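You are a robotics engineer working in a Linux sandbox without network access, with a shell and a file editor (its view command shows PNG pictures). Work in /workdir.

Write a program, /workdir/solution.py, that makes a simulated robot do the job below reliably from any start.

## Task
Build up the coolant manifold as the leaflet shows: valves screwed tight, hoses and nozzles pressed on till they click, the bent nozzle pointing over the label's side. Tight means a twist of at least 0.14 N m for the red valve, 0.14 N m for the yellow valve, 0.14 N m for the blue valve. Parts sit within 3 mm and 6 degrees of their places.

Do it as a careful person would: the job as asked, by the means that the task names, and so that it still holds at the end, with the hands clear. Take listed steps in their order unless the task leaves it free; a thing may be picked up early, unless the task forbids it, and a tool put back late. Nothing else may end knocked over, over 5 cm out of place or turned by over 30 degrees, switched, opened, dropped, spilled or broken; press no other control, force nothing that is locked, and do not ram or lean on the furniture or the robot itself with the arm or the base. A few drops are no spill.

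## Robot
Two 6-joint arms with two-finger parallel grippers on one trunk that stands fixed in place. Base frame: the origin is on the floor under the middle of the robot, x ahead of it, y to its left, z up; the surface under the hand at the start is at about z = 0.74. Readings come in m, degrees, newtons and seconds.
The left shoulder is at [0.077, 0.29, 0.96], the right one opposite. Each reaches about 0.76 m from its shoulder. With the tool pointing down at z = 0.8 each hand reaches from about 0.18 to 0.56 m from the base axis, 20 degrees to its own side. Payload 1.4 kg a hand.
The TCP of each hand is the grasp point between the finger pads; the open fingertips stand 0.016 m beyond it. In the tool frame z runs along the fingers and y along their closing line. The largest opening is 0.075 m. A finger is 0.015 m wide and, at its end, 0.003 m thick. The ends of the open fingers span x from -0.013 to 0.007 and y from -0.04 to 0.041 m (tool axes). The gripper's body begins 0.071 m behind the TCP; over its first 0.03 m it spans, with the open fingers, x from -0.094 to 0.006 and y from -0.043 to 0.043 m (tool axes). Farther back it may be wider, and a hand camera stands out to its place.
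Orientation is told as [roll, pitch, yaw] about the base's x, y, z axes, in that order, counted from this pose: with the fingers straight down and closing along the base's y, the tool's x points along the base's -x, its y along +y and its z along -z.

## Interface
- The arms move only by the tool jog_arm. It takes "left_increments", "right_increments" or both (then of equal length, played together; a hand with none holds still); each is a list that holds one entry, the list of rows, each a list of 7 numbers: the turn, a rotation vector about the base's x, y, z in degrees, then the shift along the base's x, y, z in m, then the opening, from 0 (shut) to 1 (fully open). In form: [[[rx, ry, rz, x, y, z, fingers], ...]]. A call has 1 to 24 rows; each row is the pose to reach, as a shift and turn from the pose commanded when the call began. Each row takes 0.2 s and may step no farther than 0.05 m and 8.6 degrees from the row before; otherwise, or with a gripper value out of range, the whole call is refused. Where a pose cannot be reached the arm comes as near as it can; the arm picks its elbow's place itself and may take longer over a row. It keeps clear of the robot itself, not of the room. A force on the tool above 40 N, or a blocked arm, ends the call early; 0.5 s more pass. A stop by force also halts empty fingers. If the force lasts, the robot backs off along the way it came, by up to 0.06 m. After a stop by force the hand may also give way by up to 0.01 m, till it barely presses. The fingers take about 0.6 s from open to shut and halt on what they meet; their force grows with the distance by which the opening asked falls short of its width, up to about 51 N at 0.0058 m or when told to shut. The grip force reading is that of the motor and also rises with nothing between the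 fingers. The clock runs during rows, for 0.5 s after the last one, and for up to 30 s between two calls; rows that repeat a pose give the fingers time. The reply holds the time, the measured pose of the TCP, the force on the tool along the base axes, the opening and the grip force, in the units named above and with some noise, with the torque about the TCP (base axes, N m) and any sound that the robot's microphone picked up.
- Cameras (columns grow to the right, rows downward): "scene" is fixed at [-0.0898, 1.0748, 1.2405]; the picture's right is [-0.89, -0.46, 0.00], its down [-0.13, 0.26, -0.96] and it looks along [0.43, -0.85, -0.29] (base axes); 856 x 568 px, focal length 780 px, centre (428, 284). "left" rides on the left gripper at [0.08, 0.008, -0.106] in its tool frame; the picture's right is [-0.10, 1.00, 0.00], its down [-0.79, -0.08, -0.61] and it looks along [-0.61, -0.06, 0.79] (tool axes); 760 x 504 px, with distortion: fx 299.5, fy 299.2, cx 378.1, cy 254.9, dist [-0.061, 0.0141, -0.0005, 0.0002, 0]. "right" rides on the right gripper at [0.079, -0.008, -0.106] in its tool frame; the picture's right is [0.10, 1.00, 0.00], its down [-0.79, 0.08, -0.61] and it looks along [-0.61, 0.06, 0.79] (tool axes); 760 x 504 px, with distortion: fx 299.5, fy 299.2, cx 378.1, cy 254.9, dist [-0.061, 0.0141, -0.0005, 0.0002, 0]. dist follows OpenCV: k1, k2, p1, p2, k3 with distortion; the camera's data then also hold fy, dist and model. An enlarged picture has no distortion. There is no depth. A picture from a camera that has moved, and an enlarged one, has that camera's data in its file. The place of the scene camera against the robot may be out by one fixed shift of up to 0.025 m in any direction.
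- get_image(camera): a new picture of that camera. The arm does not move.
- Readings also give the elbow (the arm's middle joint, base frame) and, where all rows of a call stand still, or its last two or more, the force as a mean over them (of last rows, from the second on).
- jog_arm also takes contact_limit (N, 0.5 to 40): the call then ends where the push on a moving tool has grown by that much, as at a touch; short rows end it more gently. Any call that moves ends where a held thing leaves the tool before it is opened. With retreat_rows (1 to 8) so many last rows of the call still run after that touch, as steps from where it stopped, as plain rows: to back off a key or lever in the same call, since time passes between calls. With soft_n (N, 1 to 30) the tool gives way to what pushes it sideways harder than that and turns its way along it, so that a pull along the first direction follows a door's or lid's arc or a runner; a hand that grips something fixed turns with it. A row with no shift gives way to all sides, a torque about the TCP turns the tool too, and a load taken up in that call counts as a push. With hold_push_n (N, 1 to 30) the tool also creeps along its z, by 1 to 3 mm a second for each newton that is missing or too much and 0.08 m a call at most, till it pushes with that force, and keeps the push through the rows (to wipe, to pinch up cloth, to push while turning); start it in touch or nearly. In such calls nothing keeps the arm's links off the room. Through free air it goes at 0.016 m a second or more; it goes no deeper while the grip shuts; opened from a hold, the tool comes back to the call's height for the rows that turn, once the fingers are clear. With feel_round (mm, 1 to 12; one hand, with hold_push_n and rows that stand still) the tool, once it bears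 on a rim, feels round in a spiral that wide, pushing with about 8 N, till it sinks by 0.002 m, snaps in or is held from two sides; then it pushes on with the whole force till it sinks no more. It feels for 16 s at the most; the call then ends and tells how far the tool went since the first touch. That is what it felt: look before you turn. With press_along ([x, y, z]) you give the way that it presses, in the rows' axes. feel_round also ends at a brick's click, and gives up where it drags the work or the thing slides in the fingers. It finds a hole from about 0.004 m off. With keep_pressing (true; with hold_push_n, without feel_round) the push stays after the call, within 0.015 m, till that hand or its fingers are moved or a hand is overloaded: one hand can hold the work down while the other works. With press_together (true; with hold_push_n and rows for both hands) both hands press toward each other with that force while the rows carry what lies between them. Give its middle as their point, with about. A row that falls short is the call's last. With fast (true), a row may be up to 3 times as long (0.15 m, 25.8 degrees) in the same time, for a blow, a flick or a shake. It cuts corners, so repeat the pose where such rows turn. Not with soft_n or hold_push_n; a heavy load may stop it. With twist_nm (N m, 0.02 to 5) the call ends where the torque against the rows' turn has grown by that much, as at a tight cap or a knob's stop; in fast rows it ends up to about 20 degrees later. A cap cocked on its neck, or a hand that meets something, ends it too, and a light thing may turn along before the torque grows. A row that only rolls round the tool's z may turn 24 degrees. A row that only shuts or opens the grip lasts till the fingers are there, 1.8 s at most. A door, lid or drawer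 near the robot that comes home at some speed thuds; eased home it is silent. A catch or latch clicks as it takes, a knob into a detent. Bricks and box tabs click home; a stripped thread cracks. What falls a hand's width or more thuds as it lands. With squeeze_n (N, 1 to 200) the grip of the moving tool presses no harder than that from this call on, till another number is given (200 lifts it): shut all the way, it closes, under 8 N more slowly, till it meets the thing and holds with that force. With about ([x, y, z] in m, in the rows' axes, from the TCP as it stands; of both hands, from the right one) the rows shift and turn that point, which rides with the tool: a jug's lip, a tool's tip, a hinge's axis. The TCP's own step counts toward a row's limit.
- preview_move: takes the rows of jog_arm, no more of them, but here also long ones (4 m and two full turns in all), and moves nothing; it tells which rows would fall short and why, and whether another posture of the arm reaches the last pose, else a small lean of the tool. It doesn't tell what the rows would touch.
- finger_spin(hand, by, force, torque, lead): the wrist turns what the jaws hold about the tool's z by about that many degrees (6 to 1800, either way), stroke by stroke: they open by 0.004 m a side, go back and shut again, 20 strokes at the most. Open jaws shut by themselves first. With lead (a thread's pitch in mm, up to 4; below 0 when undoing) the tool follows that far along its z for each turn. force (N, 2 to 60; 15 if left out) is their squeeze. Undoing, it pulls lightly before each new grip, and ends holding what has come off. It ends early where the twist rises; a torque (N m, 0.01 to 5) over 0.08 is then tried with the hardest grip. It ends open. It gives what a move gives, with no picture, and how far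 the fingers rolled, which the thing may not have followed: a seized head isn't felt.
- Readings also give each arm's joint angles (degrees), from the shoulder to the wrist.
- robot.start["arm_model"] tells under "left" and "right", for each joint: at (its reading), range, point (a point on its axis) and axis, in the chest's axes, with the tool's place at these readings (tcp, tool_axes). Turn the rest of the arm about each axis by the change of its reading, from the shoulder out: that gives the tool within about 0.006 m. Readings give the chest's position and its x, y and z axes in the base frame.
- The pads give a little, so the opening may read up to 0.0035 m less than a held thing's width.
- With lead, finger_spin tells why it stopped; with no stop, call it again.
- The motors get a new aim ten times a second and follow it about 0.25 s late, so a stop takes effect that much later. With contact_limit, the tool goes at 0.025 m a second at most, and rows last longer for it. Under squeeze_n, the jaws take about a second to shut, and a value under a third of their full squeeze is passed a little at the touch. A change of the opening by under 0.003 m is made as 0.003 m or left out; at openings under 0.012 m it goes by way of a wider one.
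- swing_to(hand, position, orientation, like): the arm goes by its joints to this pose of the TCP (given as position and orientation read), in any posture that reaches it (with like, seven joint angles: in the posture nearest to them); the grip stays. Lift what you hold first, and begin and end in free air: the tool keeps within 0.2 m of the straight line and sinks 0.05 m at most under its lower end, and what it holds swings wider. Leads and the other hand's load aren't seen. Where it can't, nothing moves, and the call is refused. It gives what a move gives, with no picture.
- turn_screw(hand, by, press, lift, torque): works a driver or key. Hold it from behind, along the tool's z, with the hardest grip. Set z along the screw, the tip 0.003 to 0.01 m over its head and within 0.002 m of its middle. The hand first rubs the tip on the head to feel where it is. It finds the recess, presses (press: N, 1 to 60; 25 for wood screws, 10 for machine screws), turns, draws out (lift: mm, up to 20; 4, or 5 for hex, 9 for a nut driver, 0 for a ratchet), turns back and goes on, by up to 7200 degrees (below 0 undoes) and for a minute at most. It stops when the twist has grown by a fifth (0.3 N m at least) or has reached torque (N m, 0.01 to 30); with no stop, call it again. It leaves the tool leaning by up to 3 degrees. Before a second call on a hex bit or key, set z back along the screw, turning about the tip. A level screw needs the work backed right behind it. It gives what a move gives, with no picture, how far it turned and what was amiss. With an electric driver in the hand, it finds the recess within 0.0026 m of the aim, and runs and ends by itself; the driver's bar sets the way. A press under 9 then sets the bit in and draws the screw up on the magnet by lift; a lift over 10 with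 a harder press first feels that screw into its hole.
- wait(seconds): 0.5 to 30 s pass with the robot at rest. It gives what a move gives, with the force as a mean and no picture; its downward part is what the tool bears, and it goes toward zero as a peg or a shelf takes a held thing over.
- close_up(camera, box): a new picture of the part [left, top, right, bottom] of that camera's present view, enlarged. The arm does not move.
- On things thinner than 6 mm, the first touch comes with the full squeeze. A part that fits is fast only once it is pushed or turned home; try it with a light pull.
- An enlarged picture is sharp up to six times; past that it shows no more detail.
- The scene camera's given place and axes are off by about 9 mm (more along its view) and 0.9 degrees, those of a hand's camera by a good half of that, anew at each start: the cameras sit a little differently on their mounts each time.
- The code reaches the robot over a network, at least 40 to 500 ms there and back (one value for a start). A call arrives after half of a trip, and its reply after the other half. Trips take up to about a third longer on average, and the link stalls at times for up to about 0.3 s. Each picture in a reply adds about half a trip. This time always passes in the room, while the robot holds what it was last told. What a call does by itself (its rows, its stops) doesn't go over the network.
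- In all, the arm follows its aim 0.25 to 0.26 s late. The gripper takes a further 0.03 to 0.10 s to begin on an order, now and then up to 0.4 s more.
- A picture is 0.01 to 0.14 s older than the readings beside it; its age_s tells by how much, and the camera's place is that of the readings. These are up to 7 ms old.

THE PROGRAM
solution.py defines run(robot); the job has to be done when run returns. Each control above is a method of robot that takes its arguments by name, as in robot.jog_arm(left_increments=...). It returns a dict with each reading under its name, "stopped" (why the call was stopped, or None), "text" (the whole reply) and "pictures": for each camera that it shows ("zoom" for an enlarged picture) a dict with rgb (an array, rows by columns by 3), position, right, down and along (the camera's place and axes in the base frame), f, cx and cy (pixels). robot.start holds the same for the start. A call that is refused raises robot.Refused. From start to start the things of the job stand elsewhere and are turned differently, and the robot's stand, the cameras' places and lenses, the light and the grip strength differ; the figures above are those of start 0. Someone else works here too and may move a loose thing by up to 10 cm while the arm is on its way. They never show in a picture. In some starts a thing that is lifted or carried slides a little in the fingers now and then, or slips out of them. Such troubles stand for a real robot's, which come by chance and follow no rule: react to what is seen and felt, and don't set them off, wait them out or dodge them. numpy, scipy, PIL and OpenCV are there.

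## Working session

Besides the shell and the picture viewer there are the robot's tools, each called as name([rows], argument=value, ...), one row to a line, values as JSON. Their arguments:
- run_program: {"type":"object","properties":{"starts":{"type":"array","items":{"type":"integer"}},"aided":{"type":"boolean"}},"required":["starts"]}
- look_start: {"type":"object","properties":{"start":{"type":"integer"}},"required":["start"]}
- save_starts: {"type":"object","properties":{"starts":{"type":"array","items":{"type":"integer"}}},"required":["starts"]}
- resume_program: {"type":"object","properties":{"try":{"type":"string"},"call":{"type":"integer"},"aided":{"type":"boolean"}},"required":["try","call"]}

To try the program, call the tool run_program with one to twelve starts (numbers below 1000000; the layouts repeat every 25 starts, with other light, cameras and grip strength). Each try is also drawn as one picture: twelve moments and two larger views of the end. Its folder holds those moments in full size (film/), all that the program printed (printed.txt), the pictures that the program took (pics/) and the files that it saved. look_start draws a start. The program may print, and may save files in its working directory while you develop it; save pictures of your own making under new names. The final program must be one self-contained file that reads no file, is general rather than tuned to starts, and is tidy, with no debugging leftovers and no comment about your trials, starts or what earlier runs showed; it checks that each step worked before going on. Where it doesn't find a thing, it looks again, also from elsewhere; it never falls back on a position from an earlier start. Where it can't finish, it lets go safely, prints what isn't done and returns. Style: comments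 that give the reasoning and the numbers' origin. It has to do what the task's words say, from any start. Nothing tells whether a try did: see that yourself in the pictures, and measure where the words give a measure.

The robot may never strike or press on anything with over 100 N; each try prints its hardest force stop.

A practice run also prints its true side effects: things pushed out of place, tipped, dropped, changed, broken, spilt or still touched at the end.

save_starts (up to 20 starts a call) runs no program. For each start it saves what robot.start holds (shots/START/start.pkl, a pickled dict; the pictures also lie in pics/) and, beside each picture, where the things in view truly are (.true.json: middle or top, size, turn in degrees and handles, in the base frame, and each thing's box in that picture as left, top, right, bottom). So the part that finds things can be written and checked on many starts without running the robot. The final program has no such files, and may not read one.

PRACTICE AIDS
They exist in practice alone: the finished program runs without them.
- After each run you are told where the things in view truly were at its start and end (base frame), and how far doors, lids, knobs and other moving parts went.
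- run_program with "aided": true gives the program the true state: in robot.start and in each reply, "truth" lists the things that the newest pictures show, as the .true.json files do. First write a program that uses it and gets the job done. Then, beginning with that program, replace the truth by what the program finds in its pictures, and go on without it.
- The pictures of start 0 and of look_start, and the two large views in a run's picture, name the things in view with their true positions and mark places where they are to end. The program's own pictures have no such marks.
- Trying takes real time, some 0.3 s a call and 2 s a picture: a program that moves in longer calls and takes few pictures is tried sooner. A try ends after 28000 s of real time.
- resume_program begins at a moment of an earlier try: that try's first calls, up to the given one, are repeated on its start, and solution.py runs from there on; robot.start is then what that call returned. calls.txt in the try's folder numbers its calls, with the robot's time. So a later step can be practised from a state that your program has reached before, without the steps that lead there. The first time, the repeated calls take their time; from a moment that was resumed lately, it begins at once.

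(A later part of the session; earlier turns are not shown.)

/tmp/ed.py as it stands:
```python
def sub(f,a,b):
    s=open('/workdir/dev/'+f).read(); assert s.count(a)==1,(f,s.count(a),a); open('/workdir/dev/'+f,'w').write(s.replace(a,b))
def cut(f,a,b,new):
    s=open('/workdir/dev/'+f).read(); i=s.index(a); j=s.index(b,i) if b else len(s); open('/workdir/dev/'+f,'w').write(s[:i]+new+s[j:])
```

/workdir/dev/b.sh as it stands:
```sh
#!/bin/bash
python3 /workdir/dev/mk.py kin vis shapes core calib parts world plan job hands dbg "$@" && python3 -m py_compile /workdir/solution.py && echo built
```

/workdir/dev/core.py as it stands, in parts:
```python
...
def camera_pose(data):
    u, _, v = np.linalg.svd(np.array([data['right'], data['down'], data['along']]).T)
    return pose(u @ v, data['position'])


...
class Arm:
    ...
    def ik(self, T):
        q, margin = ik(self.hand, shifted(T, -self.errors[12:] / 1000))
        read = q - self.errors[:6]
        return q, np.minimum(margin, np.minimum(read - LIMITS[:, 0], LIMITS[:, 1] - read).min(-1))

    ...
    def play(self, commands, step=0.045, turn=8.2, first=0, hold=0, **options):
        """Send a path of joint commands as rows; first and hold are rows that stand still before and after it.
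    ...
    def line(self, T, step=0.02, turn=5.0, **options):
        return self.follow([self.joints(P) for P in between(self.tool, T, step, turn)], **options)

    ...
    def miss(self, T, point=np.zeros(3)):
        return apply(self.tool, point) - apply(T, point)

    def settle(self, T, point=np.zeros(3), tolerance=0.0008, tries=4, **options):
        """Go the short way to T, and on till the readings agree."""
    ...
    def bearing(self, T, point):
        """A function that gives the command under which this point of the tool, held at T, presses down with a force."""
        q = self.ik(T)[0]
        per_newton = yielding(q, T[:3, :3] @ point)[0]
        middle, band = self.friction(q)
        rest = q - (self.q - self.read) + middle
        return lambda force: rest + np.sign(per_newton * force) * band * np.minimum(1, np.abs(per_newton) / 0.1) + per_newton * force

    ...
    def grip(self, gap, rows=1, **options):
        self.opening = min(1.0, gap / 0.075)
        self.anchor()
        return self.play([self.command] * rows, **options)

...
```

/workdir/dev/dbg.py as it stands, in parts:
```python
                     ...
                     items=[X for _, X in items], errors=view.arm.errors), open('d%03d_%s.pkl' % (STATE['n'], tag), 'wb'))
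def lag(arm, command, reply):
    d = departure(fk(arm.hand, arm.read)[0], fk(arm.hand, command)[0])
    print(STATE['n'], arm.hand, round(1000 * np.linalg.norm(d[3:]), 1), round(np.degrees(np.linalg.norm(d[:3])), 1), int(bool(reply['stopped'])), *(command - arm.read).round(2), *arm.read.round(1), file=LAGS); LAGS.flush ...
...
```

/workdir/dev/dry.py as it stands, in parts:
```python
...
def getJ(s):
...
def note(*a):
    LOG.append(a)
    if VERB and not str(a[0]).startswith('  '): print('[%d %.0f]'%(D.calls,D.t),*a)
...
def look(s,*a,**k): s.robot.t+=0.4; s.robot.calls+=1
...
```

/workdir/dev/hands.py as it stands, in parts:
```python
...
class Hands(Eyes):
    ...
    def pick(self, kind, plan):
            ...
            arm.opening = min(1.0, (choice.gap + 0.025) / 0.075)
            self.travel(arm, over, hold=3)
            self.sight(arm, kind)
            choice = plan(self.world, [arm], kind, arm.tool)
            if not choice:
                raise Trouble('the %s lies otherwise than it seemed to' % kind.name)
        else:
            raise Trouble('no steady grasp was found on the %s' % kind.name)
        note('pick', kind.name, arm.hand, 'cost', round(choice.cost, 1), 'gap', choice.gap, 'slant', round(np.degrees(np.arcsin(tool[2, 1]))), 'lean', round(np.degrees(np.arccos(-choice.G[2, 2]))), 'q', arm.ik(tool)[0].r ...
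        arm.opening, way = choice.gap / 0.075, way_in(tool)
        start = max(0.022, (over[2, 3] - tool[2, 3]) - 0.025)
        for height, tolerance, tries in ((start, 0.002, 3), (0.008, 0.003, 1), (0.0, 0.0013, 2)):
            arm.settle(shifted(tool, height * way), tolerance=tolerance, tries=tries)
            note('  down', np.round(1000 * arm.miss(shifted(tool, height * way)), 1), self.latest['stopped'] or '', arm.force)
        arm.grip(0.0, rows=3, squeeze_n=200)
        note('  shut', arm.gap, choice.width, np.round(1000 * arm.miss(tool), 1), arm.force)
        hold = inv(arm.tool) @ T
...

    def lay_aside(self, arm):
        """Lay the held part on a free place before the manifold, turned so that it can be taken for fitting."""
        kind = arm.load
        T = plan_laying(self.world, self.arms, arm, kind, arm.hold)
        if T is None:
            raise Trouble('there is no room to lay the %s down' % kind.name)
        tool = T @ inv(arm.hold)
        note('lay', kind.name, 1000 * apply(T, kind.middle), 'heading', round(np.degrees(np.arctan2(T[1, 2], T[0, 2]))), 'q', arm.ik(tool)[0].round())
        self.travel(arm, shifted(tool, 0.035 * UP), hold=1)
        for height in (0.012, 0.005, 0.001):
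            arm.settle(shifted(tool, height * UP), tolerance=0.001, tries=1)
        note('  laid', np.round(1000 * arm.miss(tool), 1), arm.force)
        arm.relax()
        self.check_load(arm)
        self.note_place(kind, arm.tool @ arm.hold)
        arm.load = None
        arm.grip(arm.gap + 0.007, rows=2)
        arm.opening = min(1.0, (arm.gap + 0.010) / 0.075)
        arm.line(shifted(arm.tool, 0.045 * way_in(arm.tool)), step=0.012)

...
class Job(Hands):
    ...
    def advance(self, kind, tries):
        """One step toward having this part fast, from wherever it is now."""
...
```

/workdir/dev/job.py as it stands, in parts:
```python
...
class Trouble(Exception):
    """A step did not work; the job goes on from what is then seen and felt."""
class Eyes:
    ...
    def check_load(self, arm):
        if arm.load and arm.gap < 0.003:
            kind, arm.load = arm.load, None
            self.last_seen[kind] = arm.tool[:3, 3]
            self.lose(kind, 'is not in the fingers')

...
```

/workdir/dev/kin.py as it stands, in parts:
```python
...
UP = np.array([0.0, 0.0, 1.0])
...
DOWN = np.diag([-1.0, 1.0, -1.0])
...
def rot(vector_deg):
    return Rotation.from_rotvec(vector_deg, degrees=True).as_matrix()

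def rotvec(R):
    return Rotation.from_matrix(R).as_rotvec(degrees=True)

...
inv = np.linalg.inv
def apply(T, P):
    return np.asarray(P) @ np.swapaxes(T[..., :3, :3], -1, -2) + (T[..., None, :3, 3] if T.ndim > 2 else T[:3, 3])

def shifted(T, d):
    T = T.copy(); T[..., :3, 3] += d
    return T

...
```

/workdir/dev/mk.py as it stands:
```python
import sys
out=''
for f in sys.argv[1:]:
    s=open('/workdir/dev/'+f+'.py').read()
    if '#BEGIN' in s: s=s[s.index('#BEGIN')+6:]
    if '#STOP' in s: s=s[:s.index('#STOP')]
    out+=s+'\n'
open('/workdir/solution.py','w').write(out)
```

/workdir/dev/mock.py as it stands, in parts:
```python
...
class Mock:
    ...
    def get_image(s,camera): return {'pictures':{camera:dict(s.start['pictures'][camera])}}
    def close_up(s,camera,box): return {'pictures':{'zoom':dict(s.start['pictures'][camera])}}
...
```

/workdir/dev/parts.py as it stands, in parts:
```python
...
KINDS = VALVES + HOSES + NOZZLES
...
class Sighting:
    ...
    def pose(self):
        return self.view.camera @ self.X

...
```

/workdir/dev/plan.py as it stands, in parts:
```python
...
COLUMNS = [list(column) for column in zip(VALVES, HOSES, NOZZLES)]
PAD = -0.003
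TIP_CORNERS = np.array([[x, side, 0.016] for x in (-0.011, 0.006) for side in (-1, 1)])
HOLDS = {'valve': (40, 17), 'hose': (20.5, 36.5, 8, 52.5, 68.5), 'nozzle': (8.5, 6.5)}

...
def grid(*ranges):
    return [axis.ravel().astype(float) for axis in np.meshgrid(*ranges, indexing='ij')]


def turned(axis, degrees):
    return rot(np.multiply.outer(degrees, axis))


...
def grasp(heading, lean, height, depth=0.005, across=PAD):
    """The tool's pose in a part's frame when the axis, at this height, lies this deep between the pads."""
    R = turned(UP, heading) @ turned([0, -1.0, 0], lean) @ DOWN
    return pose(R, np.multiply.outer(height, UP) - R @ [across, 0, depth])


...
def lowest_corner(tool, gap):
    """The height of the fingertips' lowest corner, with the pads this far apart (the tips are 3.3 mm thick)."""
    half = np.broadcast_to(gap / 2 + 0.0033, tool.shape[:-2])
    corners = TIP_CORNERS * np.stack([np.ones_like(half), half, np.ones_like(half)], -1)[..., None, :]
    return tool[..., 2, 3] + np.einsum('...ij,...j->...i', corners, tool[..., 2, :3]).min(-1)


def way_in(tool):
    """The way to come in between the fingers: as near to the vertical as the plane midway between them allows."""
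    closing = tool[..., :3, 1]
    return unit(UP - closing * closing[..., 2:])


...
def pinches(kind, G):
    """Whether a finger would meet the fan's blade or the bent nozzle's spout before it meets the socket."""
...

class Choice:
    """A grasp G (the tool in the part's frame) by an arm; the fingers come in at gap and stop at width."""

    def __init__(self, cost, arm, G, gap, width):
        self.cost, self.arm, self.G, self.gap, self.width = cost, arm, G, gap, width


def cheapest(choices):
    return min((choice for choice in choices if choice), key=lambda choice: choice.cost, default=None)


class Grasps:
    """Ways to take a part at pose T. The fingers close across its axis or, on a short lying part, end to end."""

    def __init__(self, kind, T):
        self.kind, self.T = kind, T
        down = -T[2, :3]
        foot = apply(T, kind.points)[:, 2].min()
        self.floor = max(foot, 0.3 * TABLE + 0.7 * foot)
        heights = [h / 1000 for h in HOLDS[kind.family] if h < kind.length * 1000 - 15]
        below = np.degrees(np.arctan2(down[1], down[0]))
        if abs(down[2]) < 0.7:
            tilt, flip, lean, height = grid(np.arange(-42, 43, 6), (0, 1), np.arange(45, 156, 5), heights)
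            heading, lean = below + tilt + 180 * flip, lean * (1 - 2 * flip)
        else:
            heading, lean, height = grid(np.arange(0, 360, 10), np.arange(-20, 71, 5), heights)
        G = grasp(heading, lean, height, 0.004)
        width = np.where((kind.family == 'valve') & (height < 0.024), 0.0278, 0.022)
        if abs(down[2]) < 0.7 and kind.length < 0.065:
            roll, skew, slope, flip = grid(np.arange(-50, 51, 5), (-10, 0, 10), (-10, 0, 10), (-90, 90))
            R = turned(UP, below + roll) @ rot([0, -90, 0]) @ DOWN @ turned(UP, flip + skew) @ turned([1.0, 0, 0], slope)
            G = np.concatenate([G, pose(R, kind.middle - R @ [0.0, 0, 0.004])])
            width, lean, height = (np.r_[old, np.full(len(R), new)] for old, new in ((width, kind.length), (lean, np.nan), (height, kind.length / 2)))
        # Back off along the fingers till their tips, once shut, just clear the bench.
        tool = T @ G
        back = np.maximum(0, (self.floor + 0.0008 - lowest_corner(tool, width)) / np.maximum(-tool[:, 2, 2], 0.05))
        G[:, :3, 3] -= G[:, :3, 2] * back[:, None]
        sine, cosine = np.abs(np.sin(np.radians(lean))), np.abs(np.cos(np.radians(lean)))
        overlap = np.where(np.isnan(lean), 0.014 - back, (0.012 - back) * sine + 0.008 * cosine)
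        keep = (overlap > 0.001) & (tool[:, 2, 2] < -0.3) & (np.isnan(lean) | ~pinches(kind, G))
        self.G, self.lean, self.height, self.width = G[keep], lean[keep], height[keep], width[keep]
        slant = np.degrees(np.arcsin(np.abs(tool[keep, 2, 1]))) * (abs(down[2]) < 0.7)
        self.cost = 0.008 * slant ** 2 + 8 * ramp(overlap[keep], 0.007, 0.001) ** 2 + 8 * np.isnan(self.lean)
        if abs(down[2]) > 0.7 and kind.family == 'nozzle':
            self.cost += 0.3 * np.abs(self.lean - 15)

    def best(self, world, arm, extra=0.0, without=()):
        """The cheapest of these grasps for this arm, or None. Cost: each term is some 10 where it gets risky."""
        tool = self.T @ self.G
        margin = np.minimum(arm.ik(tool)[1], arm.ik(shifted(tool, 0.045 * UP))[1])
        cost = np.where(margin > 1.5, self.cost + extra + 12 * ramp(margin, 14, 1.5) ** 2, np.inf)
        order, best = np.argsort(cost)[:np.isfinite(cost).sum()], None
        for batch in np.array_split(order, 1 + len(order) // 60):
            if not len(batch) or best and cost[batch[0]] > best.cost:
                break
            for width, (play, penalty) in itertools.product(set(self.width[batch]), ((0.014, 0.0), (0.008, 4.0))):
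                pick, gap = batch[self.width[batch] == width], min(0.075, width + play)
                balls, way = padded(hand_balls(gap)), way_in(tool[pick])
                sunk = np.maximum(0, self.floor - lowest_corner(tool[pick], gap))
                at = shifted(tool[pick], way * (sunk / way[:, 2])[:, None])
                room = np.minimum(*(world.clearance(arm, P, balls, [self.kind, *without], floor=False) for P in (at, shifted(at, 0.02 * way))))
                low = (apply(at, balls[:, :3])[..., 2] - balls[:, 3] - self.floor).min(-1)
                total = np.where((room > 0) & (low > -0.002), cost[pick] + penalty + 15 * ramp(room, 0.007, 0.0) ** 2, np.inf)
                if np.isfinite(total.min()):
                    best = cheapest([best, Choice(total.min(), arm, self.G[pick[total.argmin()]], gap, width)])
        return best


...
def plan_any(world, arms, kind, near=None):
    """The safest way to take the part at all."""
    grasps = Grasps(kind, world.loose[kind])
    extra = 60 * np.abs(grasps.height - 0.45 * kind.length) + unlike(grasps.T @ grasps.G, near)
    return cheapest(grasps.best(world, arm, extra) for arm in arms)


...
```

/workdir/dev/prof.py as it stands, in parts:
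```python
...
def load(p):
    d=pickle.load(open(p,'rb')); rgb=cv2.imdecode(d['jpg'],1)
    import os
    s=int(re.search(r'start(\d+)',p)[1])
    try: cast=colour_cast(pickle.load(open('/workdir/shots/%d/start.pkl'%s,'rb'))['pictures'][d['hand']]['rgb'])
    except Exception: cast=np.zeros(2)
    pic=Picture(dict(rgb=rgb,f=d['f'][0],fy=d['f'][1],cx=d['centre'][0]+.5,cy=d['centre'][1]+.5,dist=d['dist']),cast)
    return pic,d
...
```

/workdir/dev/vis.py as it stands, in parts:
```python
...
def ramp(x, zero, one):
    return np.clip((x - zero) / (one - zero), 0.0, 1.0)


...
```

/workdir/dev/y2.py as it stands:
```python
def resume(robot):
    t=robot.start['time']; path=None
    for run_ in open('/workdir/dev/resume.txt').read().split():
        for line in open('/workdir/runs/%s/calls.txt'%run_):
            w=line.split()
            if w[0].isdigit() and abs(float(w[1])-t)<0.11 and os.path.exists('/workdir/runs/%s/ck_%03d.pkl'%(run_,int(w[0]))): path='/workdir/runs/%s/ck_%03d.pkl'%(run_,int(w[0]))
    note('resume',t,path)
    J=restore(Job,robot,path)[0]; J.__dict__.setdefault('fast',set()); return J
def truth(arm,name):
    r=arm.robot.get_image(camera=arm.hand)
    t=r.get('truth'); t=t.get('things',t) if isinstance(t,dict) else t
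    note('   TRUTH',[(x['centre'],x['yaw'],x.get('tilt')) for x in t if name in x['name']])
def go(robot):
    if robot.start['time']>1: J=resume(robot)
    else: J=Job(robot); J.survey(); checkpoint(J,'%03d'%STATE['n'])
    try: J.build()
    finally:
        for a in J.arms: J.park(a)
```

```bash
cd /workdir/dev; cat dry.py both.sh mock.py lay.py | head -220; cat /tmp/ed.py; ls /workdir/runs | tail -12; nproc
```

```text
"""Kinematic dry run of the whole job from the saved surveys: vision is replaced by the believed poses."""
import sys,pickle,time,traceback; sys.path.insert(0,'/workdir/dev')
import job,hands,core,plan
from hands import *
job.Job=job.Eyes
VERB='-v' in sys.argv
LOG=[]
class Dry:
    class Refused(Exception): pass
    def __init__(s,J): s.J=J; s.t=0; s.calls=0; s.worst=(1,''); s.cmd={}; s.events=[]
    def reply(s,**k):
        s.calls+=1; return dict(stopped=None,heard='',text='',time=s.t,**k)
    def swing_to(s,hand,position,orientation,like):
        s.cmd[hand]=pose(Rotation.from_euler('xyz',orientation,degrees=True).as_matrix()@DOWN,position); s.t+=1; return s.reply()
    def jog_arm(s,**kw):
        hand=[h for h in SIDE if h+'_increments' in kw][0]; arm=[a for a in s.J.arms if a.hand==hand][0]
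        rows=np.array(kw[hand+'_increments'][0]); assert 1<=len(rows)<=24, len(rows)
        prev=np.zeros(7)
        for x in rows:
            assert np.linalg.norm(x[3:6]-prev[3:6])<=0.05 and np.linalg.norm(rotvec(rot(x[:3])@rot(prev[:3]).T))<=8.6; assert 0<=x[6]<=1; prev=x
        s.t+=0.2*len(rows)+1.0
        T0=s.cmd[hand]; P=pose(rot(rows[:,:3])@T0[:3,:3],T0[:3,3]+rows[:,3:6]); s.cmd[hand]=P[-1]
        fn=[f.name for f in traceback.extract_stack() if f.filename.endswith(('hands.py','job.py'))]
        r={}; heard=''
        read=arm.read; reads=[]
        if 'press' in fn: heard='snap'; reads=[read]
        else:
            for q in ik(hand,P)[0]:
                middle,band=arm.friction(read); read=np.clip(read,q-middle-band,q-middle+band); reads.append(read)
        T=fk(hand,reads[-1])[0]
        r[hand+'_position']=list(T[:3,3]); r[hand+'_orientation']=list(Rotation.from_matrix(T[:3,:3]@DOWN).as_euler('xyz',degrees=True))
        gap=r[hand+'_finger_gap']=max(x[6]*0.075,0.021)
        r[hand+'_force']=[0,0,0]; w=s.J.world
        tight=any((T_-seat_of(k))[2,3]<0.0005 for k,T_ in w.placed.items())
        r[hand+'_torque']=[0,0,0.4 if tight else 0.05]
        tools=arm.fk(true_joints(np.array(reads),arm.way,arm.errors))
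        near=[k for k,T_ in list(w.loose.items())+[(k,w.manifold@T_) for k,T_ in {**w.placed,**w.built}.items()] if fn[-1] not in('travel','park') and np.linalg.norm(apply(T_,k.middle)-tools[:,:3,3],axis=1).min()<0.035 and (k is s.kind or k in column_of(s.kind))]
        room=w.clearance(arm,tools,hand_balls(gap),near,floor=False).min()
        if room<0.002: s.events.append('%s/%s %.0f'%(s.kind.name,'.'.join(fn[-2:]),1000*room))
        out=s.reply(**r); out['heard']=heard; return out
def getJ(s):
    J=pickle.load(open(f'/tmp/J{s}.pkl','rb'))
    J.world.loose={[k for k in KINDS if k.name==kk.name][0]:T for kk,T in J.world.loose.items()}
    J.__class__=hands.Job; J.world.placed={}; J.lost=set(); J.fast=set(); J.last_seen={k:apply(T,k.middle) for k,T in J.world.loose.items()}
    D=Dry(J); J.latest={}; D.kind=KINDS[0]
    for a in J.arms:
        a.both=J.arms; a.anchored=True; a.robot,a.latest,a.load,a.hold,a.clicked=D,J.latest,None,None,False
        q=PARK*[SIDE[a.hand],1,1,1,1,1]; T=fk(a.hand,q)[0]; a.command=q; D.cmd[a.hand]=T; a.opening=1.0
        J.latest.update({a.hand+'_joint angles':[0]*7,a.hand+'_position':list(T[:3,3]),a.hand+'_orientation':list(Rotation.from_matrix(T[:3,:3]@DOWN).as_euler('xyz',degrees=True)),a.hand+'_finger_gap':0.075,a.hand+'_force':[0,0,0],'stopped':None})
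    return J,D
def note(*a):
    LOG.append(a)
    if VERB and not str(a[0]).startswith('  '): print('[%d %.0f]'%(D.calls,D.t),*a)
core.lag=lambda *a:None
for m in (job,hands,core): m.note=note; m.show=lambda *a:None; m.checkpoint=lambda *a,**k:None; m.STATE=dict(n=0); m.print=lambda *a:None
def look(s,*a,**k): s.robot.t+=0.4; s.robot.calls+=1
Arm.look=look
def sight(s,arm,kind): arm.look()
Eyes.sight=sight
Eyes.feel=lambda s,*a,**k:None
def aim(s,arm,M,apart=True): arm.look(); return M
Eyes.aim=aim
def gauge(s,arm,kind,M): arm.look(); return M
Eyes.gauge=gauge
def search(s,kind): raise Trouble('search '+kind.name)
Eyes.search=search
_pick=Hands.pick
def pick(s,kind,*a): D.kind=kind; return _pick(s,kind,*a)
Hands.pick=pick
_adv=hands.Job.advance
def adv(s,kind,*a): D.kind=kind; return _adv(s,kind,*a)
hands.Job.advance=adv
if __name__=='__main__':
  np.set_printoptions(precision=2,suppress=True,linewidth=200)
  for s in [int(a) for a in sys.argv[1:] if a[0]!='-']:
    J,D=getJ(s); LOG.clear(); t0=time.time(); res='ok'
    try: J.build()
    except Trouble as e: res=str(e)
    except Exception: res=traceback.format_exc()
    c=lambda w:sum(a[0]==w for a in LOG)
    print('L%d'%s,res,'cpu %.0f sim %.0f calls %d'%(time.time()-t0,D.t,D.calls),'lays',c('lay'),'above',c('above'),'early',[a[1] for a in LOG if a[0]=='early'],'risky',[(a[1],a[4]) for a in LOG if a[0]=='pick' and a[4]>12],
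          'trouble',sorted({str(a[1]) for a in LOG if a[0]=='TROUBLE'}),'touch',sorted(set(D.events))[:8],flush=True)
#!/bin/bash
export OMP_NUM_THREADS=1 OPENBLAS_NUM_THREADS=1
(python3 $1 0 1 2 3 4 5 6 7 8 9 10 11 12 > /tmp/a.txt 2>&1 &  python3 $1 13 14 15 16 17 18 19 20 21 22 23 24 > /tmp/b.txt 2>&1; wait); cat /tmp/a.txt /tmp/b.txt | cut -c1-${2:-260}
import sys,pickle,copy,runpy,os,numpy as np
sys.path.insert(0,'/workdir/dev')
from kin import *
class Mock:
    class Refused(Exception): pass
    def __init__(s,n):
        s.start=pickle.load(open(f'/workdir/shots/{n}/start.pkl','rb')); s.r={k:v for k,v in s.start.items() if k!='pictures'}
        s.start['truth']=__import__('lay').truth(n); s.start['truth']=list(s.start['truth'].values())
    def jog_arm(s,**kw):
        r=dict(s.r)
        for h in SIDE:
            if h+'_increments' in kw:
                rows=np.array(kw[h+'_increments'][0]); assert len(rows)<=24
                prev=np.zeros(7)
                for x in rows:
                    assert np.linalg.norm(x[3:6]-prev[3:6])<=0.05 and np.linalg.norm(rotvec(rot(x[:3])@rot(prev[:3]).T))<=8.6; prev=x
                T=read_pose(r,h); R=rot(x[:3])@T[:3,:3]
                r[h+'_position']=list(T[:3,3]+x[3:6]); r[h+'_orientation']=list(Rotation.from_matrix(R@DOWN).as_euler('xyz',degrees=True)); r[h+'_finger_gap']=x[6]*0.075
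        s.r=r; return r
    def wait(s,**kw): return s.r
    def get_image(s,camera): return {'pictures':{camera:dict(s.start['pictures'][camera])}}
    def close_up(s,camera,box): return {'pictures':{'zoom':dict(s.start['pictures'][camera])}}
if __name__=='__main__':
    os.makedirs('/tmp/mock',exist_ok=True); os.chdir('/tmp/mock')
    runpy.run_path('/workdir/solution.py')['run'](Mock(int(sys.argv[1]))); print('mock ok')
import json,pickle,glob,numpy as np
def truth(s):
    T={}
    for c in ['scene','left','right']:
        for t in json.load(open(f'/workdir/shots/{s}/pics/000_{c}.true.json'))['things']:
            T.setdefault(t['name'],t)
    return T
if __name__=='__main__':
    names=set()
    for s in range(40): names|=set(truth(s))
    print(names)
    import matplotlib
def sub(f,a,b):
    s=open('/workdir/dev/'+f).read(); assert s.count(a)==1,(f,s.count(a),a); open('/workdir/dev/'+f,'w').write(s.replace(a,b))
def cut(f,a,b,new):
    s=open('/workdir/dev/'+f).read(); i=s.index(a); j=s.index(b,i) if b else len(s); open('/workdir/dev/'+f,'w').write(s[:i]+new+s[j:])
044_start5
045_start11
046_start11
047_start11
048_start201
048_start202
048_start204
048_start207
048_start210
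048_start213
048_start217
048_start220
2
```

```bash
cd /workdir/dev; for f in kin vis shapes core calib parts world plan job hands; do cp $f.py old/${f}_048.py; done
cat > /tmp/e.py <<'EOF'
import sys; sys.path.insert(0,'/tmp')
from ed import *
cut('plan.py','class Choice:','def cheapest','''class Choice:
    """A grasp G (the tool in the part's frame) by an arm. The fingers come in at gap and stop at width; as they shut,
    the part swings round by swing."""

    def __init__(self, cost, arm, G, gap, width, swing):
        self.cost, self.arm, self.G, self.gap, self.width, self.swing = cost, arm, G, gap, width, swing


''')
cut('plan.py','class Grasps:','    def best(','''class Grasps:
    """Ways to take a part at pose T. The fingers close across its axis or, on a short lying part, end to end."""

    def __init__(self, kind, T, skews=(0,)):
        self.kind, self.T = kind, T
        down = -T[2, :3]
        self.floor, lying = apply(T, kind.points)[:, 2].min(), abs(down[2]) < 0.7
        heights = [h / 1000 for h in HOLDS[kind.family] if h < kind.length * 1000 - 15]
        below = np.degrees(np.arctan2(down[1], down[0]))
        if lying:
            tilt, flip, lean, height, skew = grid(np.arange(-42, 43, 6), (0, 1), np.arange(45, 156, 5), heights, skews)
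            heading, lean = below + tilt + 180 * flip, lean * (1 - 2 * flip)
        else:
            heading, lean, height, skew = grid(np.arange(0, 360, 10), np.arange(-20, 71, 5), heights, [0])
        G = grasp(heading, lean, height, 0.004)
        width = np.where((kind.family == 'valve') & (height < 0.024), 0.0278, 0.022)
        fits = ~pinches(kind, G) & ((skew == 0) | (np.abs(height - kind.length / 2) < 0.016))
        if lying and kind.length < 0.065:
            roll, yaw, slope, flip = grid(np.arange(-50, 51, 5), (-10, 0, 10), (-10, 0, 10), (-90, 90))
            R = turned(UP, below + roll) @ rot([0, -90, 0]) @ DOWN @ turned(UP, flip + yaw) @ turned([1.0, 0, 0], slope)
            G = np.concatenate([G, pose(R, kind.middle - R @ [0.0, 0, 0.004])])
            width, lean, height, skew, fits = (np.r_[old, np.full(len(R), new)] for old, new in (
                (width, kind.length), (lean, np.nan), (height, kind.length / 2), (skew, 0), (fits, True)))
        # Back off along the fingers till their tips, once shut, just clear the bench.
        tool = T @ G
        back = np.maximum(0, (self.floor + 0.0008 - lowest_corner(tool, width)) / np.maximum(-tool[:, 2, 2], 0.05))
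        G[:, :3, 3] -= G[:, :3, 2] * back[:, None]
        sine, cosine = np.abs(np.sin(np.radians(lean))), np.abs(np.cos(np.radians(lean)))
        overlap = np.where(np.isnan(lean), 0.014 - back, (0.012 - back) * sine + 0.008 * cosine)
        keep = fits & (overlap > 0.001) & (tool[:, 2, 2] < -0.3)
        self.lean, self.height, self.width, skew = lean[keep], height[keep], width[keep], skew[keep]
        middle = pose(p=np.outer(self.height, UP))
        self.swing = middle @ pose(turned(down, skew)) @ inv(middle)
        self.G = self.swing @ G[keep]
        self.span = (self.width + 0.024 * np.abs(np.sin(np.radians(skew)))) / np.cos(np.radians(skew))
        slant = np.degrees(np.arcsin(np.abs(tool[keep, 2, 1]))) * lying
        self.cost = SLANT * slant ** 2 + 8 * ramp(overlap[keep], 0.007, 0.001) ** 2 + 8 * np.isnan(self.lean)
        self.cost += (0.012 if kind.family == 'nozzle' else 0.005) * skew ** 2 + (skew != 0)
        if not lying and kind.family == 'nozzle':
            self.cost += 0.3 * np.abs(self.lean - 15)

''')
sub('plan.py','''            for width, (play, penalty) in itertools.product(set(self.width[batch]), ((0.014, 0.0), (0.008, 4.0))):
                pick, gap = batch[self.width[batch] == width], min(0.075, width + play)''','''            for span, (play, penalty) in itertools.product(set(self.span[batch]), ((0.014, 0.0), (0.008, 4.0))):
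                pick, gap = batch[self.span[batch] == span], min(0.075, span + play)''')
sub('plan.py','''                if np.isfinite(total.min()):
                    best = cheapest([best, Choice(total.min(), arm, self.G[pick[total.argmin()]], gap, width)])''','''                if np.isfinite(total.min()):
                    k = pick[total.argmin()]
                    best = cheapest([best, Choice(total.min(), arm, self.G[k], gap, self.width[k], self.swing[k])])''')
sub('plan.py','''    grasps = Grasps(kind, world.loose[kind])
    extra = 60''','''    grasps = Grasps(kind, world.loose[kind], (-30, -15, 0, 15, 30))
    extra = 60''')
sub('plan.py','PAD = -0.003\n','PAD = -0.003\nSLANT = 0.02\n')
EOF
python3 /tmp/e.py
cat > /tmp/st.py <<'EOF'
import sys; sys.path.insert(0,'/workdir/dev')
from dry import *
import plan
np.set_printoptions(precision=1,suppress=True,linewidth=200)
for s in [int(a) for a in sys.argv[1:]]:
    J,D=getJ(s)
    for k in KINDS:
        T=J.world.loose[k]; c=plan_any(J.world,J.arms,k)
        if not c: print('L%d'%s,k.name,'NONE',1000*apply(T,k.middle)); continue
        tool=T@c.G; slant=np.degrees(np.arcsin(tool[2,1])); skew=np.linalg.norm(rotvec(c.swing[:3,:3]))
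        if c.cost>5 or skew>1: print('L%d'%s,k.name,c.arm.hand,'cost %.1f slant %.0f skew %.0f gap %.0f width %.0f margin %.1f lean %.0f'%(c.cost,slant,skew,1000*c.gap,1000*c.width,c.arm.ik(tool)[1],np.degrees(np.arccos(-tool[2,2]))),1000*apply(T,k.middle),flush=True)
EOF
time ./both.sh /tmp/st.py
```

```text
L1 yellow valve right cost 5.0 slant -12 skew 0 gap 42 width 28 margin 12.5 lean 34 [599.9  14.4 752.7]
L1 bent nozzle right cost 16.1 slant -7 skew 0 gap 52 width 38 margin 9.7 lean 38 [ 671.  -451.5  748.8]
L2 medium hose right cost 4.0 slant 6 skew 15 gap 43 width 22 margin 19.7 lean 35 [ 646.2 -101.   750.5]
L4 yellow valve left cost 6.1 slant -6 skew 15 gap 49 width 28 margin 12.2 lean 29 [568.9  15.8 753.3]
L4 medium hose right cost 19.3 slant -24 skew 0 gap 36 width 22 margin 8.7 lean 37 [ 675.9 -369.9  752.9]
L5 fan nozzle right cost 12.2 slant -7 skew 0 gap 57 width 43 margin 12.4 lean 39 [ 691.8 -324.2  749.1]
L6 fan nozzle right cost 5.0 slant -6 skew 15 gap 43 width 22 margin 17.5 lean 40 [ 624.4 -187.6  747.6]
L7 blue valve left cost 7.2 slant -6 skew 30 gap 53 width 22 margin 60.5 lean 33 [466.6 118.6 752. ]
L8 blue valve left cost 6.4 slant 0 skew 30 gap 53 width 22 margin 40.2 lean 46 [524.3  82.6 752.9]
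L8 short hose right cost 2.5 slant -0 skew 15 gap 43 width 22 margin 18.5 lean 48 [ 648.6 -362.7  750.5]
L9 jet nozzle right cost 22.1 slant 29 skew 15 gap 43 width 22 margin 11.1 lean 54 [ 717.3 -261.   747.4]
L10 yellow valve right cost 8.2 slant -2 skew 0 gap 75 width 61 margin 40.7 lean 26 [517.7 -78.7 753.8]
L10 jet nozzle right cost 18.8 slant 24 skew 0 gap 36 width 22 margin 7.0 lean 51 [ 738.5 -222.5  747.1]
L12 short hose left cost 12.4 slant -9 skew 0 gap 74 width 60 margin 58.1 lean 36 [431.4  47.3 749.7]
L13 yellow valve left cost 9.2 slant -6 skew 0 gap 75 width 61 margin 58.8 lean 43 [441.8 -45.7 752.7]
L13 short hose right cost 9.6 slant -0 skew 0 gap 74 width 60 margin 13.6 lean 5 [ 522.6 -127.   751.4]
L13 medium hose right cost 15.4 slant -24 skew 0 gap 36 width 22 margin 9.3 lean 50 [ 735.5 -314.8  749.5]
L13 fan nozzle right cost 12.5 slant 23 skew 0 gap 36 width 22 margin 13.9 lean 47 [ 699.9 -355.1  748.6]
L19 medium hose right cost 3.2 slant -0 skew 15 gap 43 width 22 margin 22.5 lean 37 [ 685.8 -275.2  750.6]
L19 fan nozzle NONE [ 783.2 -250.5  748.4]
L20 red valve left cost 9.5 slant -7 skew 0 gap 75 width 61 margin 20.5 lean 7 [477.8 220.8 753.2]
L23 jet nozzle right cost 15.2 slant 12 skew 30 gap 53 width 22 margin 14.5 lean 50 [ 721.8 -240.3  747. ]
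real	0m22.285s
user	0m41.562s
sys	0m0.450s
```

```bash
cd /workdir/runs; for s in 210 213 204; do echo == $s; ls 048_start$s/ck_* | sed 's/.*ck_//;s/.pkl//' | tr '\n' ' '; echo; grep -n -B3 -A6 'pick .* slant -\?[23][0-9]' 048_start$s/out.txt | cut -c1-170 | head -48; done
```

```text
== 210
049 059 080 105 145 161 183 224 240 267 305 328 340 357 397 413 436 453 467 469 
264-[455 900s] travel missed [ 0.19  0.97 -0.54 -1.99  0.15  0.5 ]
265-[458 902s] doubt [0.64 0.96 1.  ]
266-[458 902s] sight jet nozzle True [0.66 0.97 1.  ] [ 4.5  0.6 -3.7] tilt 104 z 743.7
267:[458 902s] pick jet nozzle right cost 15.4 gap 0.036 slant 23 lean 55 q [  2.  81.  40.   7. -10.  22.]
268-[461 907s]   down [2.9 0.1 6. ]  [-5.4  0.3  1.5]
269-[462 909s]   down [-2.2 -0.6 -4.4]  [-2.8  0.6  0.8]
270-[464 912s]   down [ 0.2 -0.1  0.8]  [-1.3 -0.6  1.2]
271-[465 913s]   shut 0.0 0.022 [3.2 2.  4.2] [1.  0.2 2.8]
272-[467 916s] TROUBLE the fingers missed the jet nozzle
273-[467 916s] next jet nozzle None 15.2
== 213
049 066 091 133 145 152 166 191 230 247 276 316 347 358 375 401 410 412 435 437 443 
221-[400 755s] gauge [0.85 0.48] [0.  0.1 0.3] [-0.   0.   0.3] tilt 0.3 turn 29.5
222-[401 757s] next medium hose 29.5 9.6
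223-[403 762s] sight medium hose True [0.74 0.83 1.  ] [ 5.5 -4.1 -2.9] tilt 89 z 747.0
224:[403 762s] pick medium hose right cost 13.8 gap 0.036 slant -30 lean 45 q [ -7.  73.  54.   9. -29. -66.]
225-[405 766s]   down [0.5 0.3 1.6]  [ 4.1 -0.3  0. ]
226-[406 767s]   down [-3.7  0.9 -5.3]  [-0.5 -0.4  1.1]
227-[407 768s]   down [0.9 0.4 0.7]  [-4.1  0.8  0.3]
228-[408 770s]   shut 0.0 0.022 [ 6.  -2.   7.3] [-1.6 -0.7  1.8]
229-[410 772s] TROUBLE the fingers missed the medium hose
230-[410 772s] next medium hose 31.1 13.0
== 204
049 064 090 127 145 168 213 239 280 306 318 379 389 395 414 440 456 460 464 483 512 529 539 544 554 559 561 567 573 582 593 604 
275-[466 845s] doubt [0.68 0.45 1.  ]
276-[466 845s] sight medium hose True [0.79 0.85 1.  ] [-12.1  -3.6   0.9] tilt 75 z 752.2
277-[468 848s] sight medium hose True [0.82 0.87 1.  ] [0.7 0.4 0.3] tilt 75 z 752.5
278:[468 848s] pick medium hose right cost 17.1 gap 0.036 slant -29 lean 45 q [  0.  78.  41.  24.  11. -36.]
279-[471 852s]   down [-1.4 -0.6 -3.8]  [-3.6  0.3  0. ]
280-[472 853s]   down [-2.4 -0.8  0.9]  [-3.   0.2  1.3]
281-[474 856s]   down [-0.1  0.6 -1.5]  [-6.8  1.9  5. ]
282-[475 857s]   shut 0.0208 0.022 [ 1.4 -0.1 -1.8] [-4.   0.8  2.6]
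283-[476 860s] lay medium hose [ 420.   -320.    751.01] heading 105 q [  8.  39. 116.  20.  45.  79.]
284-[480 870s]   laid [ 3.4 -0.5  3. ] [-0.1 -0.9  0.7]
--
326-[544 960s] found jet nozzle [ 535.65 -239.5   747.65] [ -6.68  39.45 -74.07] [  0.86   0.96 238.19]
327-[544 960s] next jet nozzle 21.4 0.7
328-[546 965s] sight jet nozzle True [0.8 1.  1. ] [3.4 0.1 0.2] tilt 103 z 747.8
329:[546 965s] pick jet nozzle right cost 25.6 gap 0.036 slant -23 lean 70 q [ -8.  69.  63.  56. -40. 115.]
330-[549 969s]   down [ 0.8 -0.4  2. ]  [0.4 0.1 1. ]
331-[550 971s]   down [-3.9  0.  -5.7]  [-2.6  1.2  1.6]
332-[552 973s]   down [ 1.1 -1.  -0.5]  [-2.1 -0.3  1.8]
333-[553 974s]   shut 0.0186 0.022 [0.8 0.2 1.4] [-2.7  1.6  1.4]
334-[554 976s] STOP stopped in row 8 (right hand): the held thing left the tool; the commanded pose is now the measured one [-10.  64.  58.  70. -41. 112.]
335-[554 976s] TROUBLE the jet nozzle is not in the fingers
--
351-[582 1023s] next jet nozzle None 17.0
352-[583 1028s] travel missed [-0.24  1.46 -1.54  1.02 -0.11 -0.58]
353-[586 1031s] sight jet nozzle True [0.78 0.96 0.58] [ 0.3 -1.  -0.9] tilt 103 z 746.4
354:[586 1031s] pick jet nozzle right cost 19.6 gap 0.036 slant 23 lean 75 q [ 20.  77.  37.  37. -24.   5.]
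355-[587 1033s]   down [-0.1 -0.   0.5]  [-1.2 -0.6 -0.1]
356-[588 1034s]   down [-2.3 -0.5 -3.9]  [-3.3 -0.7  0.3]
357-[590 1036s]   down [ 1.5 -0.5  1.8]  [-2.5 -1.3  2. ]
358-[591 1038s]   shut 0.0189 0.022 [3.6 0.5 2.5] [-0.6  0.2  0.5]
359-[592 1040s] lay jet nozzle [330.   -80.   748.34] heading -60 q [ 33.  32. 120.  22. -30. -86.]
360-[593 1045s] STOP stopped in row 11 (right hand): the held thing left the tool; the commanded pose is now the measured one [ 18.  -8.  91.  22. -26.   6.]
```

```bash
cd /workdir/dev; cat resume.txt; printf '%s\n' 048_start210 048_start213 048_start204 048_start207 > resume.txt
cat > /tmp/e.py <<'EOF'
import sys; sys.path.insert(0,'/tmp')
from ed import *
cut('hands.py',"        note('pick', kind.name","    def lay_aside",'''        note('pick', kind.name, arm.hand, 'cost', round(choice.cost, 1), 'gap', choice.gap, 'slant', round(np.degrees(np.arcsin(tool[2, 1]))), 'lean', round(np.degrees(np.arccos(-choice.G[2, 2]))), 'skew', round(np.linalg.norm(rotvec(choice.swing[:3, :3]))), 'q', arm.ik(tool)[0].round())
        arm.opening, way = choice.gap / 0.075, way_in(tool)
        # A slanted grasp scoops the part up. The lower finger has to touch it first, and to stay on the bench: if the
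        # upper one touches first, the part rolls under it and lifts the soft arm.
        scoop = abs(tool[2, 1]) > 0.15 and abs(T[2, 2]) < 0.7
        tool = shifted(tool, scoop * 0.2 * (choice.gap - choice.width) * np.sign(tool[2, 1]) * tool[:3, 1])
        start = max(0.022, (over[2, 3] - tool[2, 3]) - 0.025)
        for height, tolerance, tries in ((start, 0.002, 3), (0.008, 0.003, 1), (0.0, 0.0013, 2)):
            arm.settle(shifted(tool, height * way), tolerance=tolerance, tries=tries)
            note('  down', np.round(1000 * arm.miss(shifted(tool, height * way)), 1), self.latest['stopped'] or '', arm.force)
        peek(arm, 'down')
        if scoop:
            arm.play([arm.bearing(tool, np.zeros(3))(1.5)], hold=1)
            note('  bears', np.round(1000 * arm.miss(tool), 1), arm.force)
            peek(arm, 'bears')
        arm.grip(0.0, rows=3, squeeze_n=200)
        note('  shut', arm.gap, choice.width, np.round(1000 * arm.miss(tool), 1), arm.force)
        peek(arm, 'shut')
        # The pads give 1.5 mm; where they are nearer together than that, they have only nipped the part's rim.
        if arm.gap < (choice.width - 0.0027 if scoop else 0.003):
            arm.grip(choice.gap)
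            arm.line(over)
            raise Trouble('the fingers missed the %s' % kind.name)
        arm.load, arm.hold = kind, inv(arm.tool) @ T @ choice.swing
        arm.hold[1, 3] -= apply(arm.hold, choice.G[2, 3] * UP)[1]
        del self.world.loose[kind]
        arm.line(shifted(arm.tool, 0.06 * UP), step=0.012, hold=2)
        self.check_load(arm)
        peek(arm, 'lifted')
        return arm

''')
sub('dbg.py','def lag(arm','''def peek(arm, tag):
    if not STATE.get('peek'): return
    c = arm.robot.start['pictures'].get('scene') or STATE['scene']
    P = apply(inv(camera_pose(c)), arm.tool[:3, 3]); u, v = P[:2] / P[2] * c['f'] + [c['cx'], c['cy']]
    a = arm.robot.close_up(camera='scene', box=[int(u - 71), int(v - 52), int(u + 71), int(v + 42)])['pictures']['zoom']['rgb']
    b = arm.look(arm.tool[None, :3, 3], 0.035).rgb.astype('u1')
    img = np.hstack([cv2.resize(a, (760, 504)), b]); cv2.putText(img, '%d %s' % (STATE['n'], tag), (8, 24), 0, 0.8, (255, 255, 0), 2)
    cv2.imwrite('p%03d_%s.jpg' % (STATE['n'], tag), img[..., ::-1])
def lag(arm''')
sub('dry.py','m.show=lambda *a:None;','m.show=m.peek=lambda *a:None;')
EOF
python3 /tmp/e.py
cat > y4.py <<'EOF'
#BEGIN
def go(robot):
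    J=resume(robot); STATE['peek']=1; STATE['scene']=pickle.load(open('/workdir/shots/0/start.pkl','rb'))['pictures']['scene']
    STATE['scene']=robot.get_image(camera='scene')['pictures']['scene']; robot.start=dict(robot.start,pictures={})
    kind=next(k for k in KINDS if k not in J.world.built)
    for tries in range(2):
        try: J.advance(kind,2); break
        except Trouble as t: note('TROUBLE',t)
EOF
(sed -n '1,/^def truth/p' y2.py | head -n -1; tail -n +2 y4.py) > y5.py; mv y5.py y4.py; ./b.sh y4; grep -c . y4.py
```

```text
044_start0 044_start3 044_start5 044_start11
built
15
```

resume_program(try="048_start210", call=453)

```text
start 210: the program ran to its end; ended at 913 s after 14 calls; force stops 0; side effects: none; picture: runs/049_start210/film.png
truly, at the start (base frame, m): red valve middle [0.542, 0.148, 0.753], turned -55.0 degrees; long jointed hose middle [0.573, -0.403, 0.798], turned -83.0 degrees; jet nozzle middle [0.753, -0.213, 0.748], turned -150.0 degrees; yellow valve middle [0.527, -0.073, 0.753], turned 153.0 degrees; short jointed hose middle [0.406, 0.047, 0.751], turned 137.0 degrees; fan nozzle middle [0.593, -0.161, 0.749], turned 79.0 degrees; blue valve middle [0.322, 0.047, 0.753], turned 116.0 degrees; medium jointed hose middle [0.443, -0.305, 0.751], turned 88.0 degrees; bent nozzle middle [0.571, -0.005, 0.749], turned -60.0 degrees; valve block middle [0.47, 0.23, 0.748], turned -90.0 degrees; hose board middle [0.565, -0.344, 0.751], turned -83.0 degrees
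truly, at the end (base frame, m): red valve middle [0.48, 0.045, 0.804], turned 145.0 degrees; long jointed hose middle [0.48, 0.045, 0.868], turned -53.0 degrees; jet nozzle middle [0.753, -0.213, 0.748], turned -150.0 degrees; yellow valve middle [0.48, -0.03, 0.804], turned -119.0 degrees; short jointed hose middle [0.48, -0.03, 0.852], turned -165.0 degrees; fan nozzle middle [0.593, -0.161, 0.749], turned 79.0 degrees; blue valve middle [0.48, -0.105, 0.804], turned 162.0 degrees; medium jointed hose middle [0.48, -0.105, 0.86], turned -154.0 degrees; bent nozzle middle [0.571, -0.005, 0.749], turned -60.0 degrees; hose board middle [0.564, -0.343, 0.751], turned -83.0 degrees; leaflet middle [0.763, 0.036, 0.873], turned -88.0 degrees; scrap tray middle [0.46, 0.46, 0.754], turned -90.0 degrees; cone head middle [0.44, 0.62, 0.784], turned -90.0 degrees; valve block middle [0.47, 0.23, 0.748], turned -90.0 degrees; rusty bearing middle [0.54, 0.63, 0.746], turned -90.0 degrees
```

resume_program(try="048_start213", call=401)

```text
start 213: the program ran to its end; ended at 770 s after 10 calls; force stops 0; side effects: none; picture: runs/050_start213/film.png
truly, at the start (base frame, m): red valve middle [0.498, 0.047, 0.756], turned 116.0 degrees; long jointed hose middle [0.59, -0.408, 0.798], turned -83.0 degrees; jet nozzle middle [0.447, -0.204, 0.748], turned 117.0 degrees; yellow valve middle [0.44, -0.051, 0.753], turned 138.0 degrees; short jointed hose middle [0.521, -0.132, 0.751], turned 73.0 degrees; fan nozzle middle [0.7, -0.369, 0.749], turned -167.0 degrees; blue valve middle [0.629, 0.172, 0.753], turned 51.0 degrees; medium jointed hose middle [0.737, -0.327, 0.751], turned 59.0 degrees; bent nozzle middle [0.479, -0.312, 0.749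], turned -176.0 degrees; valve block middle [0.47, 0.18, 0.748], turned -90.0 degrees
truly, at the end (base frame, m): red valve middle [0.48, -0.005, 0.804], turned 149.0 degrees; long jointed hose middle [0.48, -0.005, 0.868], turned -110.0 degrees; jet nozzle middle [0.447, -0.204, 0.748], turned 117.0 degrees; yellow valve middle [0.48, -0.08, 0.804], turned 34.0 degrees; short jointed hose middle [0.48, -0.08, 0.852], turned -162.0 degrees; fan nozzle middle [0.7, -0.369, 0.749], turned -167.0 degrees; blue valve middle [0.48, -0.155, 0.804], turned -177.0 degrees; medium jointed hose middle [0.737, -0.327, 0.751], turned 59.0 degrees; bent nozzle middle [0.479, -0.312, 0.749], turned -176.0 degrees; hose board middle [0.582, -0.348, 0.751], turned -83.0 degrees; cone head middle [0.44, 0.57, 0.784], turned -90.0 degrees; leaflet middle [0.791, -0.045, 0.873], turned -94.0 degrees; scrap tray middle [0.46, 0.41, 0.754], turned -90.0 degrees; rusty bearing middle [0.54, 0.58, 0.746], turned -90.0 degrees; valve block middle [0.47, 0.18, 0.748], turned -90.0 degrees
```

```bash
cd /workdir/runs; cat 049_start210/out.txt | cut -c1-200; echo; cat 050_start213/out.txt | cut -c1-200; ls 049_start210 050_start213 | grep '^p'
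```

```text
[0 0s] resume 891.0 /workdir/runs/048_start210/ck_453.pkl
[454 891s] next jet nozzle None 16.8
[456 900s] travel missed [ 0.15  1.36 -1.38 -1.58 -0.07  0.43]
[459 903s] doubt [0.68 0.97 1.  ]
[459 903s] sight jet nozzle True [0.67 0.98 1.  ] [ 4.7  0.1 -3.2] tilt 104 z 744.3
[459 903s] pick jet nozzle right cost 19.0 gap 0.036 slant 23 lean 55 skew 0 q [  2.  80.  40.   6. -10.  22.]
[462 908s]   down [ 0.  -1.   2.7]  [-1.9 -0.2  0.6]
[463 910s]   down [-2.6 -0.8 -5.1]  [-3.4 -0.1  1.1]
[465 912s]   down [ 3.3 -0.2  3.7]  [-0.3 -0.3  2.6]
[467 912s] Traceback (most recent call last):
  File "solution.py", line 2196, in run
    try: go(Rec(robot))
         ~~^^^^^^^^^^^^
  File "solution.py", line 2212, in go
    try: J.advance(kind,2); break
         ~~~~~~~~~^^^^^^^^
  File "solution.py", line 2115, in advance
    self.move_aside(kind)
    ~~~~~~~~~~~~~~~^^^^^^
  File "solution.py", line 2069, in move_aside
    self.lay_aside(self.pick(kind, plan_any))
                   ~~~~~~~~~^^^^^^^^^^^^^^^^
  File "solution.py", line 1810, in pick
    peek(arm, 'down')
    ~~~~^^^^^^^^^^^^^
  File "solution.py", line 2152, in peek
    img = np.hstack([cv2.resize(a, (760, 504)), b]); cv2.putText(img, '%d %s' % (STATE['n'], tag), (8, 24), 0, 0.8, (255, 255, 0), 2)
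    return _nx.concatenate(arrs, 1, dtype=dtype, casting=casting)
           ~~~~~~~~~~~~~~~^^^^^^^^^^^^^^^^^^^^^^^^^^^^^^^^^^^^^^^
ValueError: all the input array dimensions except for the concatenation axis must match exactly, but along dimension 0, the array at index 0 has size 504 and the array at index 1 has size 505


[0 0s] resume 757.2 /workdir/runs/048_start213/ck_401.pkl
[402 757s] next medium hose 43.1 14.0
[404 762s] sight medium hose True [0.78 0.85 1.  ] [ 4.9 -3.3 -2.9] tilt 89 z 747.0
[404 762s] pick medium hose right cost 16.6 gap 0.043206856587368773 slant -24 lean 57 skew 15 q [ -4.  73.  51.  14. -15. -51.]
[406 765s]   down [1.1 0.8 1.1]  [ 3.5 -0.6 -0.3]
[407 767s]   down [-3.1  1.  -4.8]  [-1.7  0.2 -0.2]
[409 769s]   down [ 0.9 -0.1  1.2]  [-2.5 -0.3  2.8]
[411 769s] Traceback (most recent call last):
  File "solution.py", line 2196, in run
    try: go(Rec(robot))
         ~~^^^^^^^^^^^^
  File "solution.py", line 2212, in go
    try: J.advance(kind,2); break
         ~~~~~~~~~^^^^^^^^
  File "solution.py", line 2115, in advance
    self.move_aside(kind)
    ~~~~~~~~~~~~~~~^^^^^^
  File "solution.py", line 2069, in move_aside
    self.lay_aside(self.pick(kind, plan_any))
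                   ~~~~~~~~~^^^^^^^^^^^^^^^^
  File "solution.py", line 1810, in pick
    peek(arm, 'down')
    ~~~~^^^^^^^^^^^^^
  File "solution.py", line 2152, in peek
    img = np.hstack([cv2.resize(a, (760, 504)), b]); cv2.putText(img, '%d %s' % (STATE['n'], tag), (8, 24), 0, 0.8, (255, 255, 0), 2)
    return _nx.concatenate(arrs, 1, dtype=dtype, casting=casting)
           ~~~~~~~~~~~~~~~^^^^^^^^^^^^^^^^^^^^^^^^^^^^^^^^^^^^^^^
ValueError: all the input array dimensions except for the concatenation axis must match exactly, but along dimension 0, the array at index 0 has size 504 and the array at index 1 has size 505

pics
printed.txt
pics
printed.txt
```

```bash
cd /workdir/dev; sed -i 's/img = np.hstack(\[cv2.resize(a, (760, 504)), b\])/img = np.hstack([cv2.resize(a, (760, 504)), cv2.resize(b, (760, 504))])/' dbg.py; ./b.sh y4
```

```text
built
```

resume_program(try="048_start210", call=453)

```text
start 210: the program ran to its end; ended at 932 s after 30 calls; force stops 0; side effects: none; picture: runs/051_start210/film.png
truly, at the start (base frame, m): red valve middle [0.542, 0.148, 0.753], turned -55.0 degrees; long jointed hose middle [0.573, -0.403, 0.798], turned -83.0 degrees; jet nozzle middle [0.753, -0.213, 0.748], turned -150.0 degrees; yellow valve middle [0.527, -0.073, 0.753], turned 153.0 degrees; short jointed hose middle [0.406, 0.047, 0.751], turned 137.0 degrees; fan nozzle middle [0.593, -0.161, 0.749], turned 79.0 degrees; blue valve middle [0.322, 0.047, 0.753], turned 116.0 degrees; medium jointed hose middle [0.443, -0.305, 0.751], turned 88.0 degrees; bent nozzle middle [0.571, -0.005, 0.749], turned -60.0 degrees; valve block middle [0.47, 0.23, 0.748], turned -90.0 degrees; hose board middle [0.565, -0.344, 0.751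], turned -83.0 degrees
truly, at the end (base frame, m): red valve middle [0.48, 0.045, 0.804], turned 145.0 degrees; long jointed hose middle [0.48, 0.045, 0.868], turned -53.0 degrees; jet nozzle middle [0.428, -0.312, 0.748], turned -175.0 degrees; yellow valve middle [0.48, -0.03, 0.804], turned -119.0 degrees; short jointed hose middle [0.48, -0.03, 0.852], turned -165.0 degrees; fan nozzle middle [0.593, -0.161, 0.749], turned 79.0 degrees; blue valve middle [0.48, -0.105, 0.804], turned 162.0 degrees; medium jointed hose middle [0.48, -0.105, 0.86], turned -154.0 degrees; bent nozzle middle [0.571, -0.005, 0.749], turned -60.0 degrees; hose board middle [0.564, -0.343, 0.751], turned -83.0 degrees; scrap tray middle [0.46, 0.46, 0.754], turned -90.0 degrees; cone head middle [0.44, 0.62, 0.784], turned -90.0 degrees; valve block middle [0.47, 0.23, 0.748], turned -90.0 degrees; rusty bearing middle [0.54, 0.63, 0.746], turned -90.0 degrees
```

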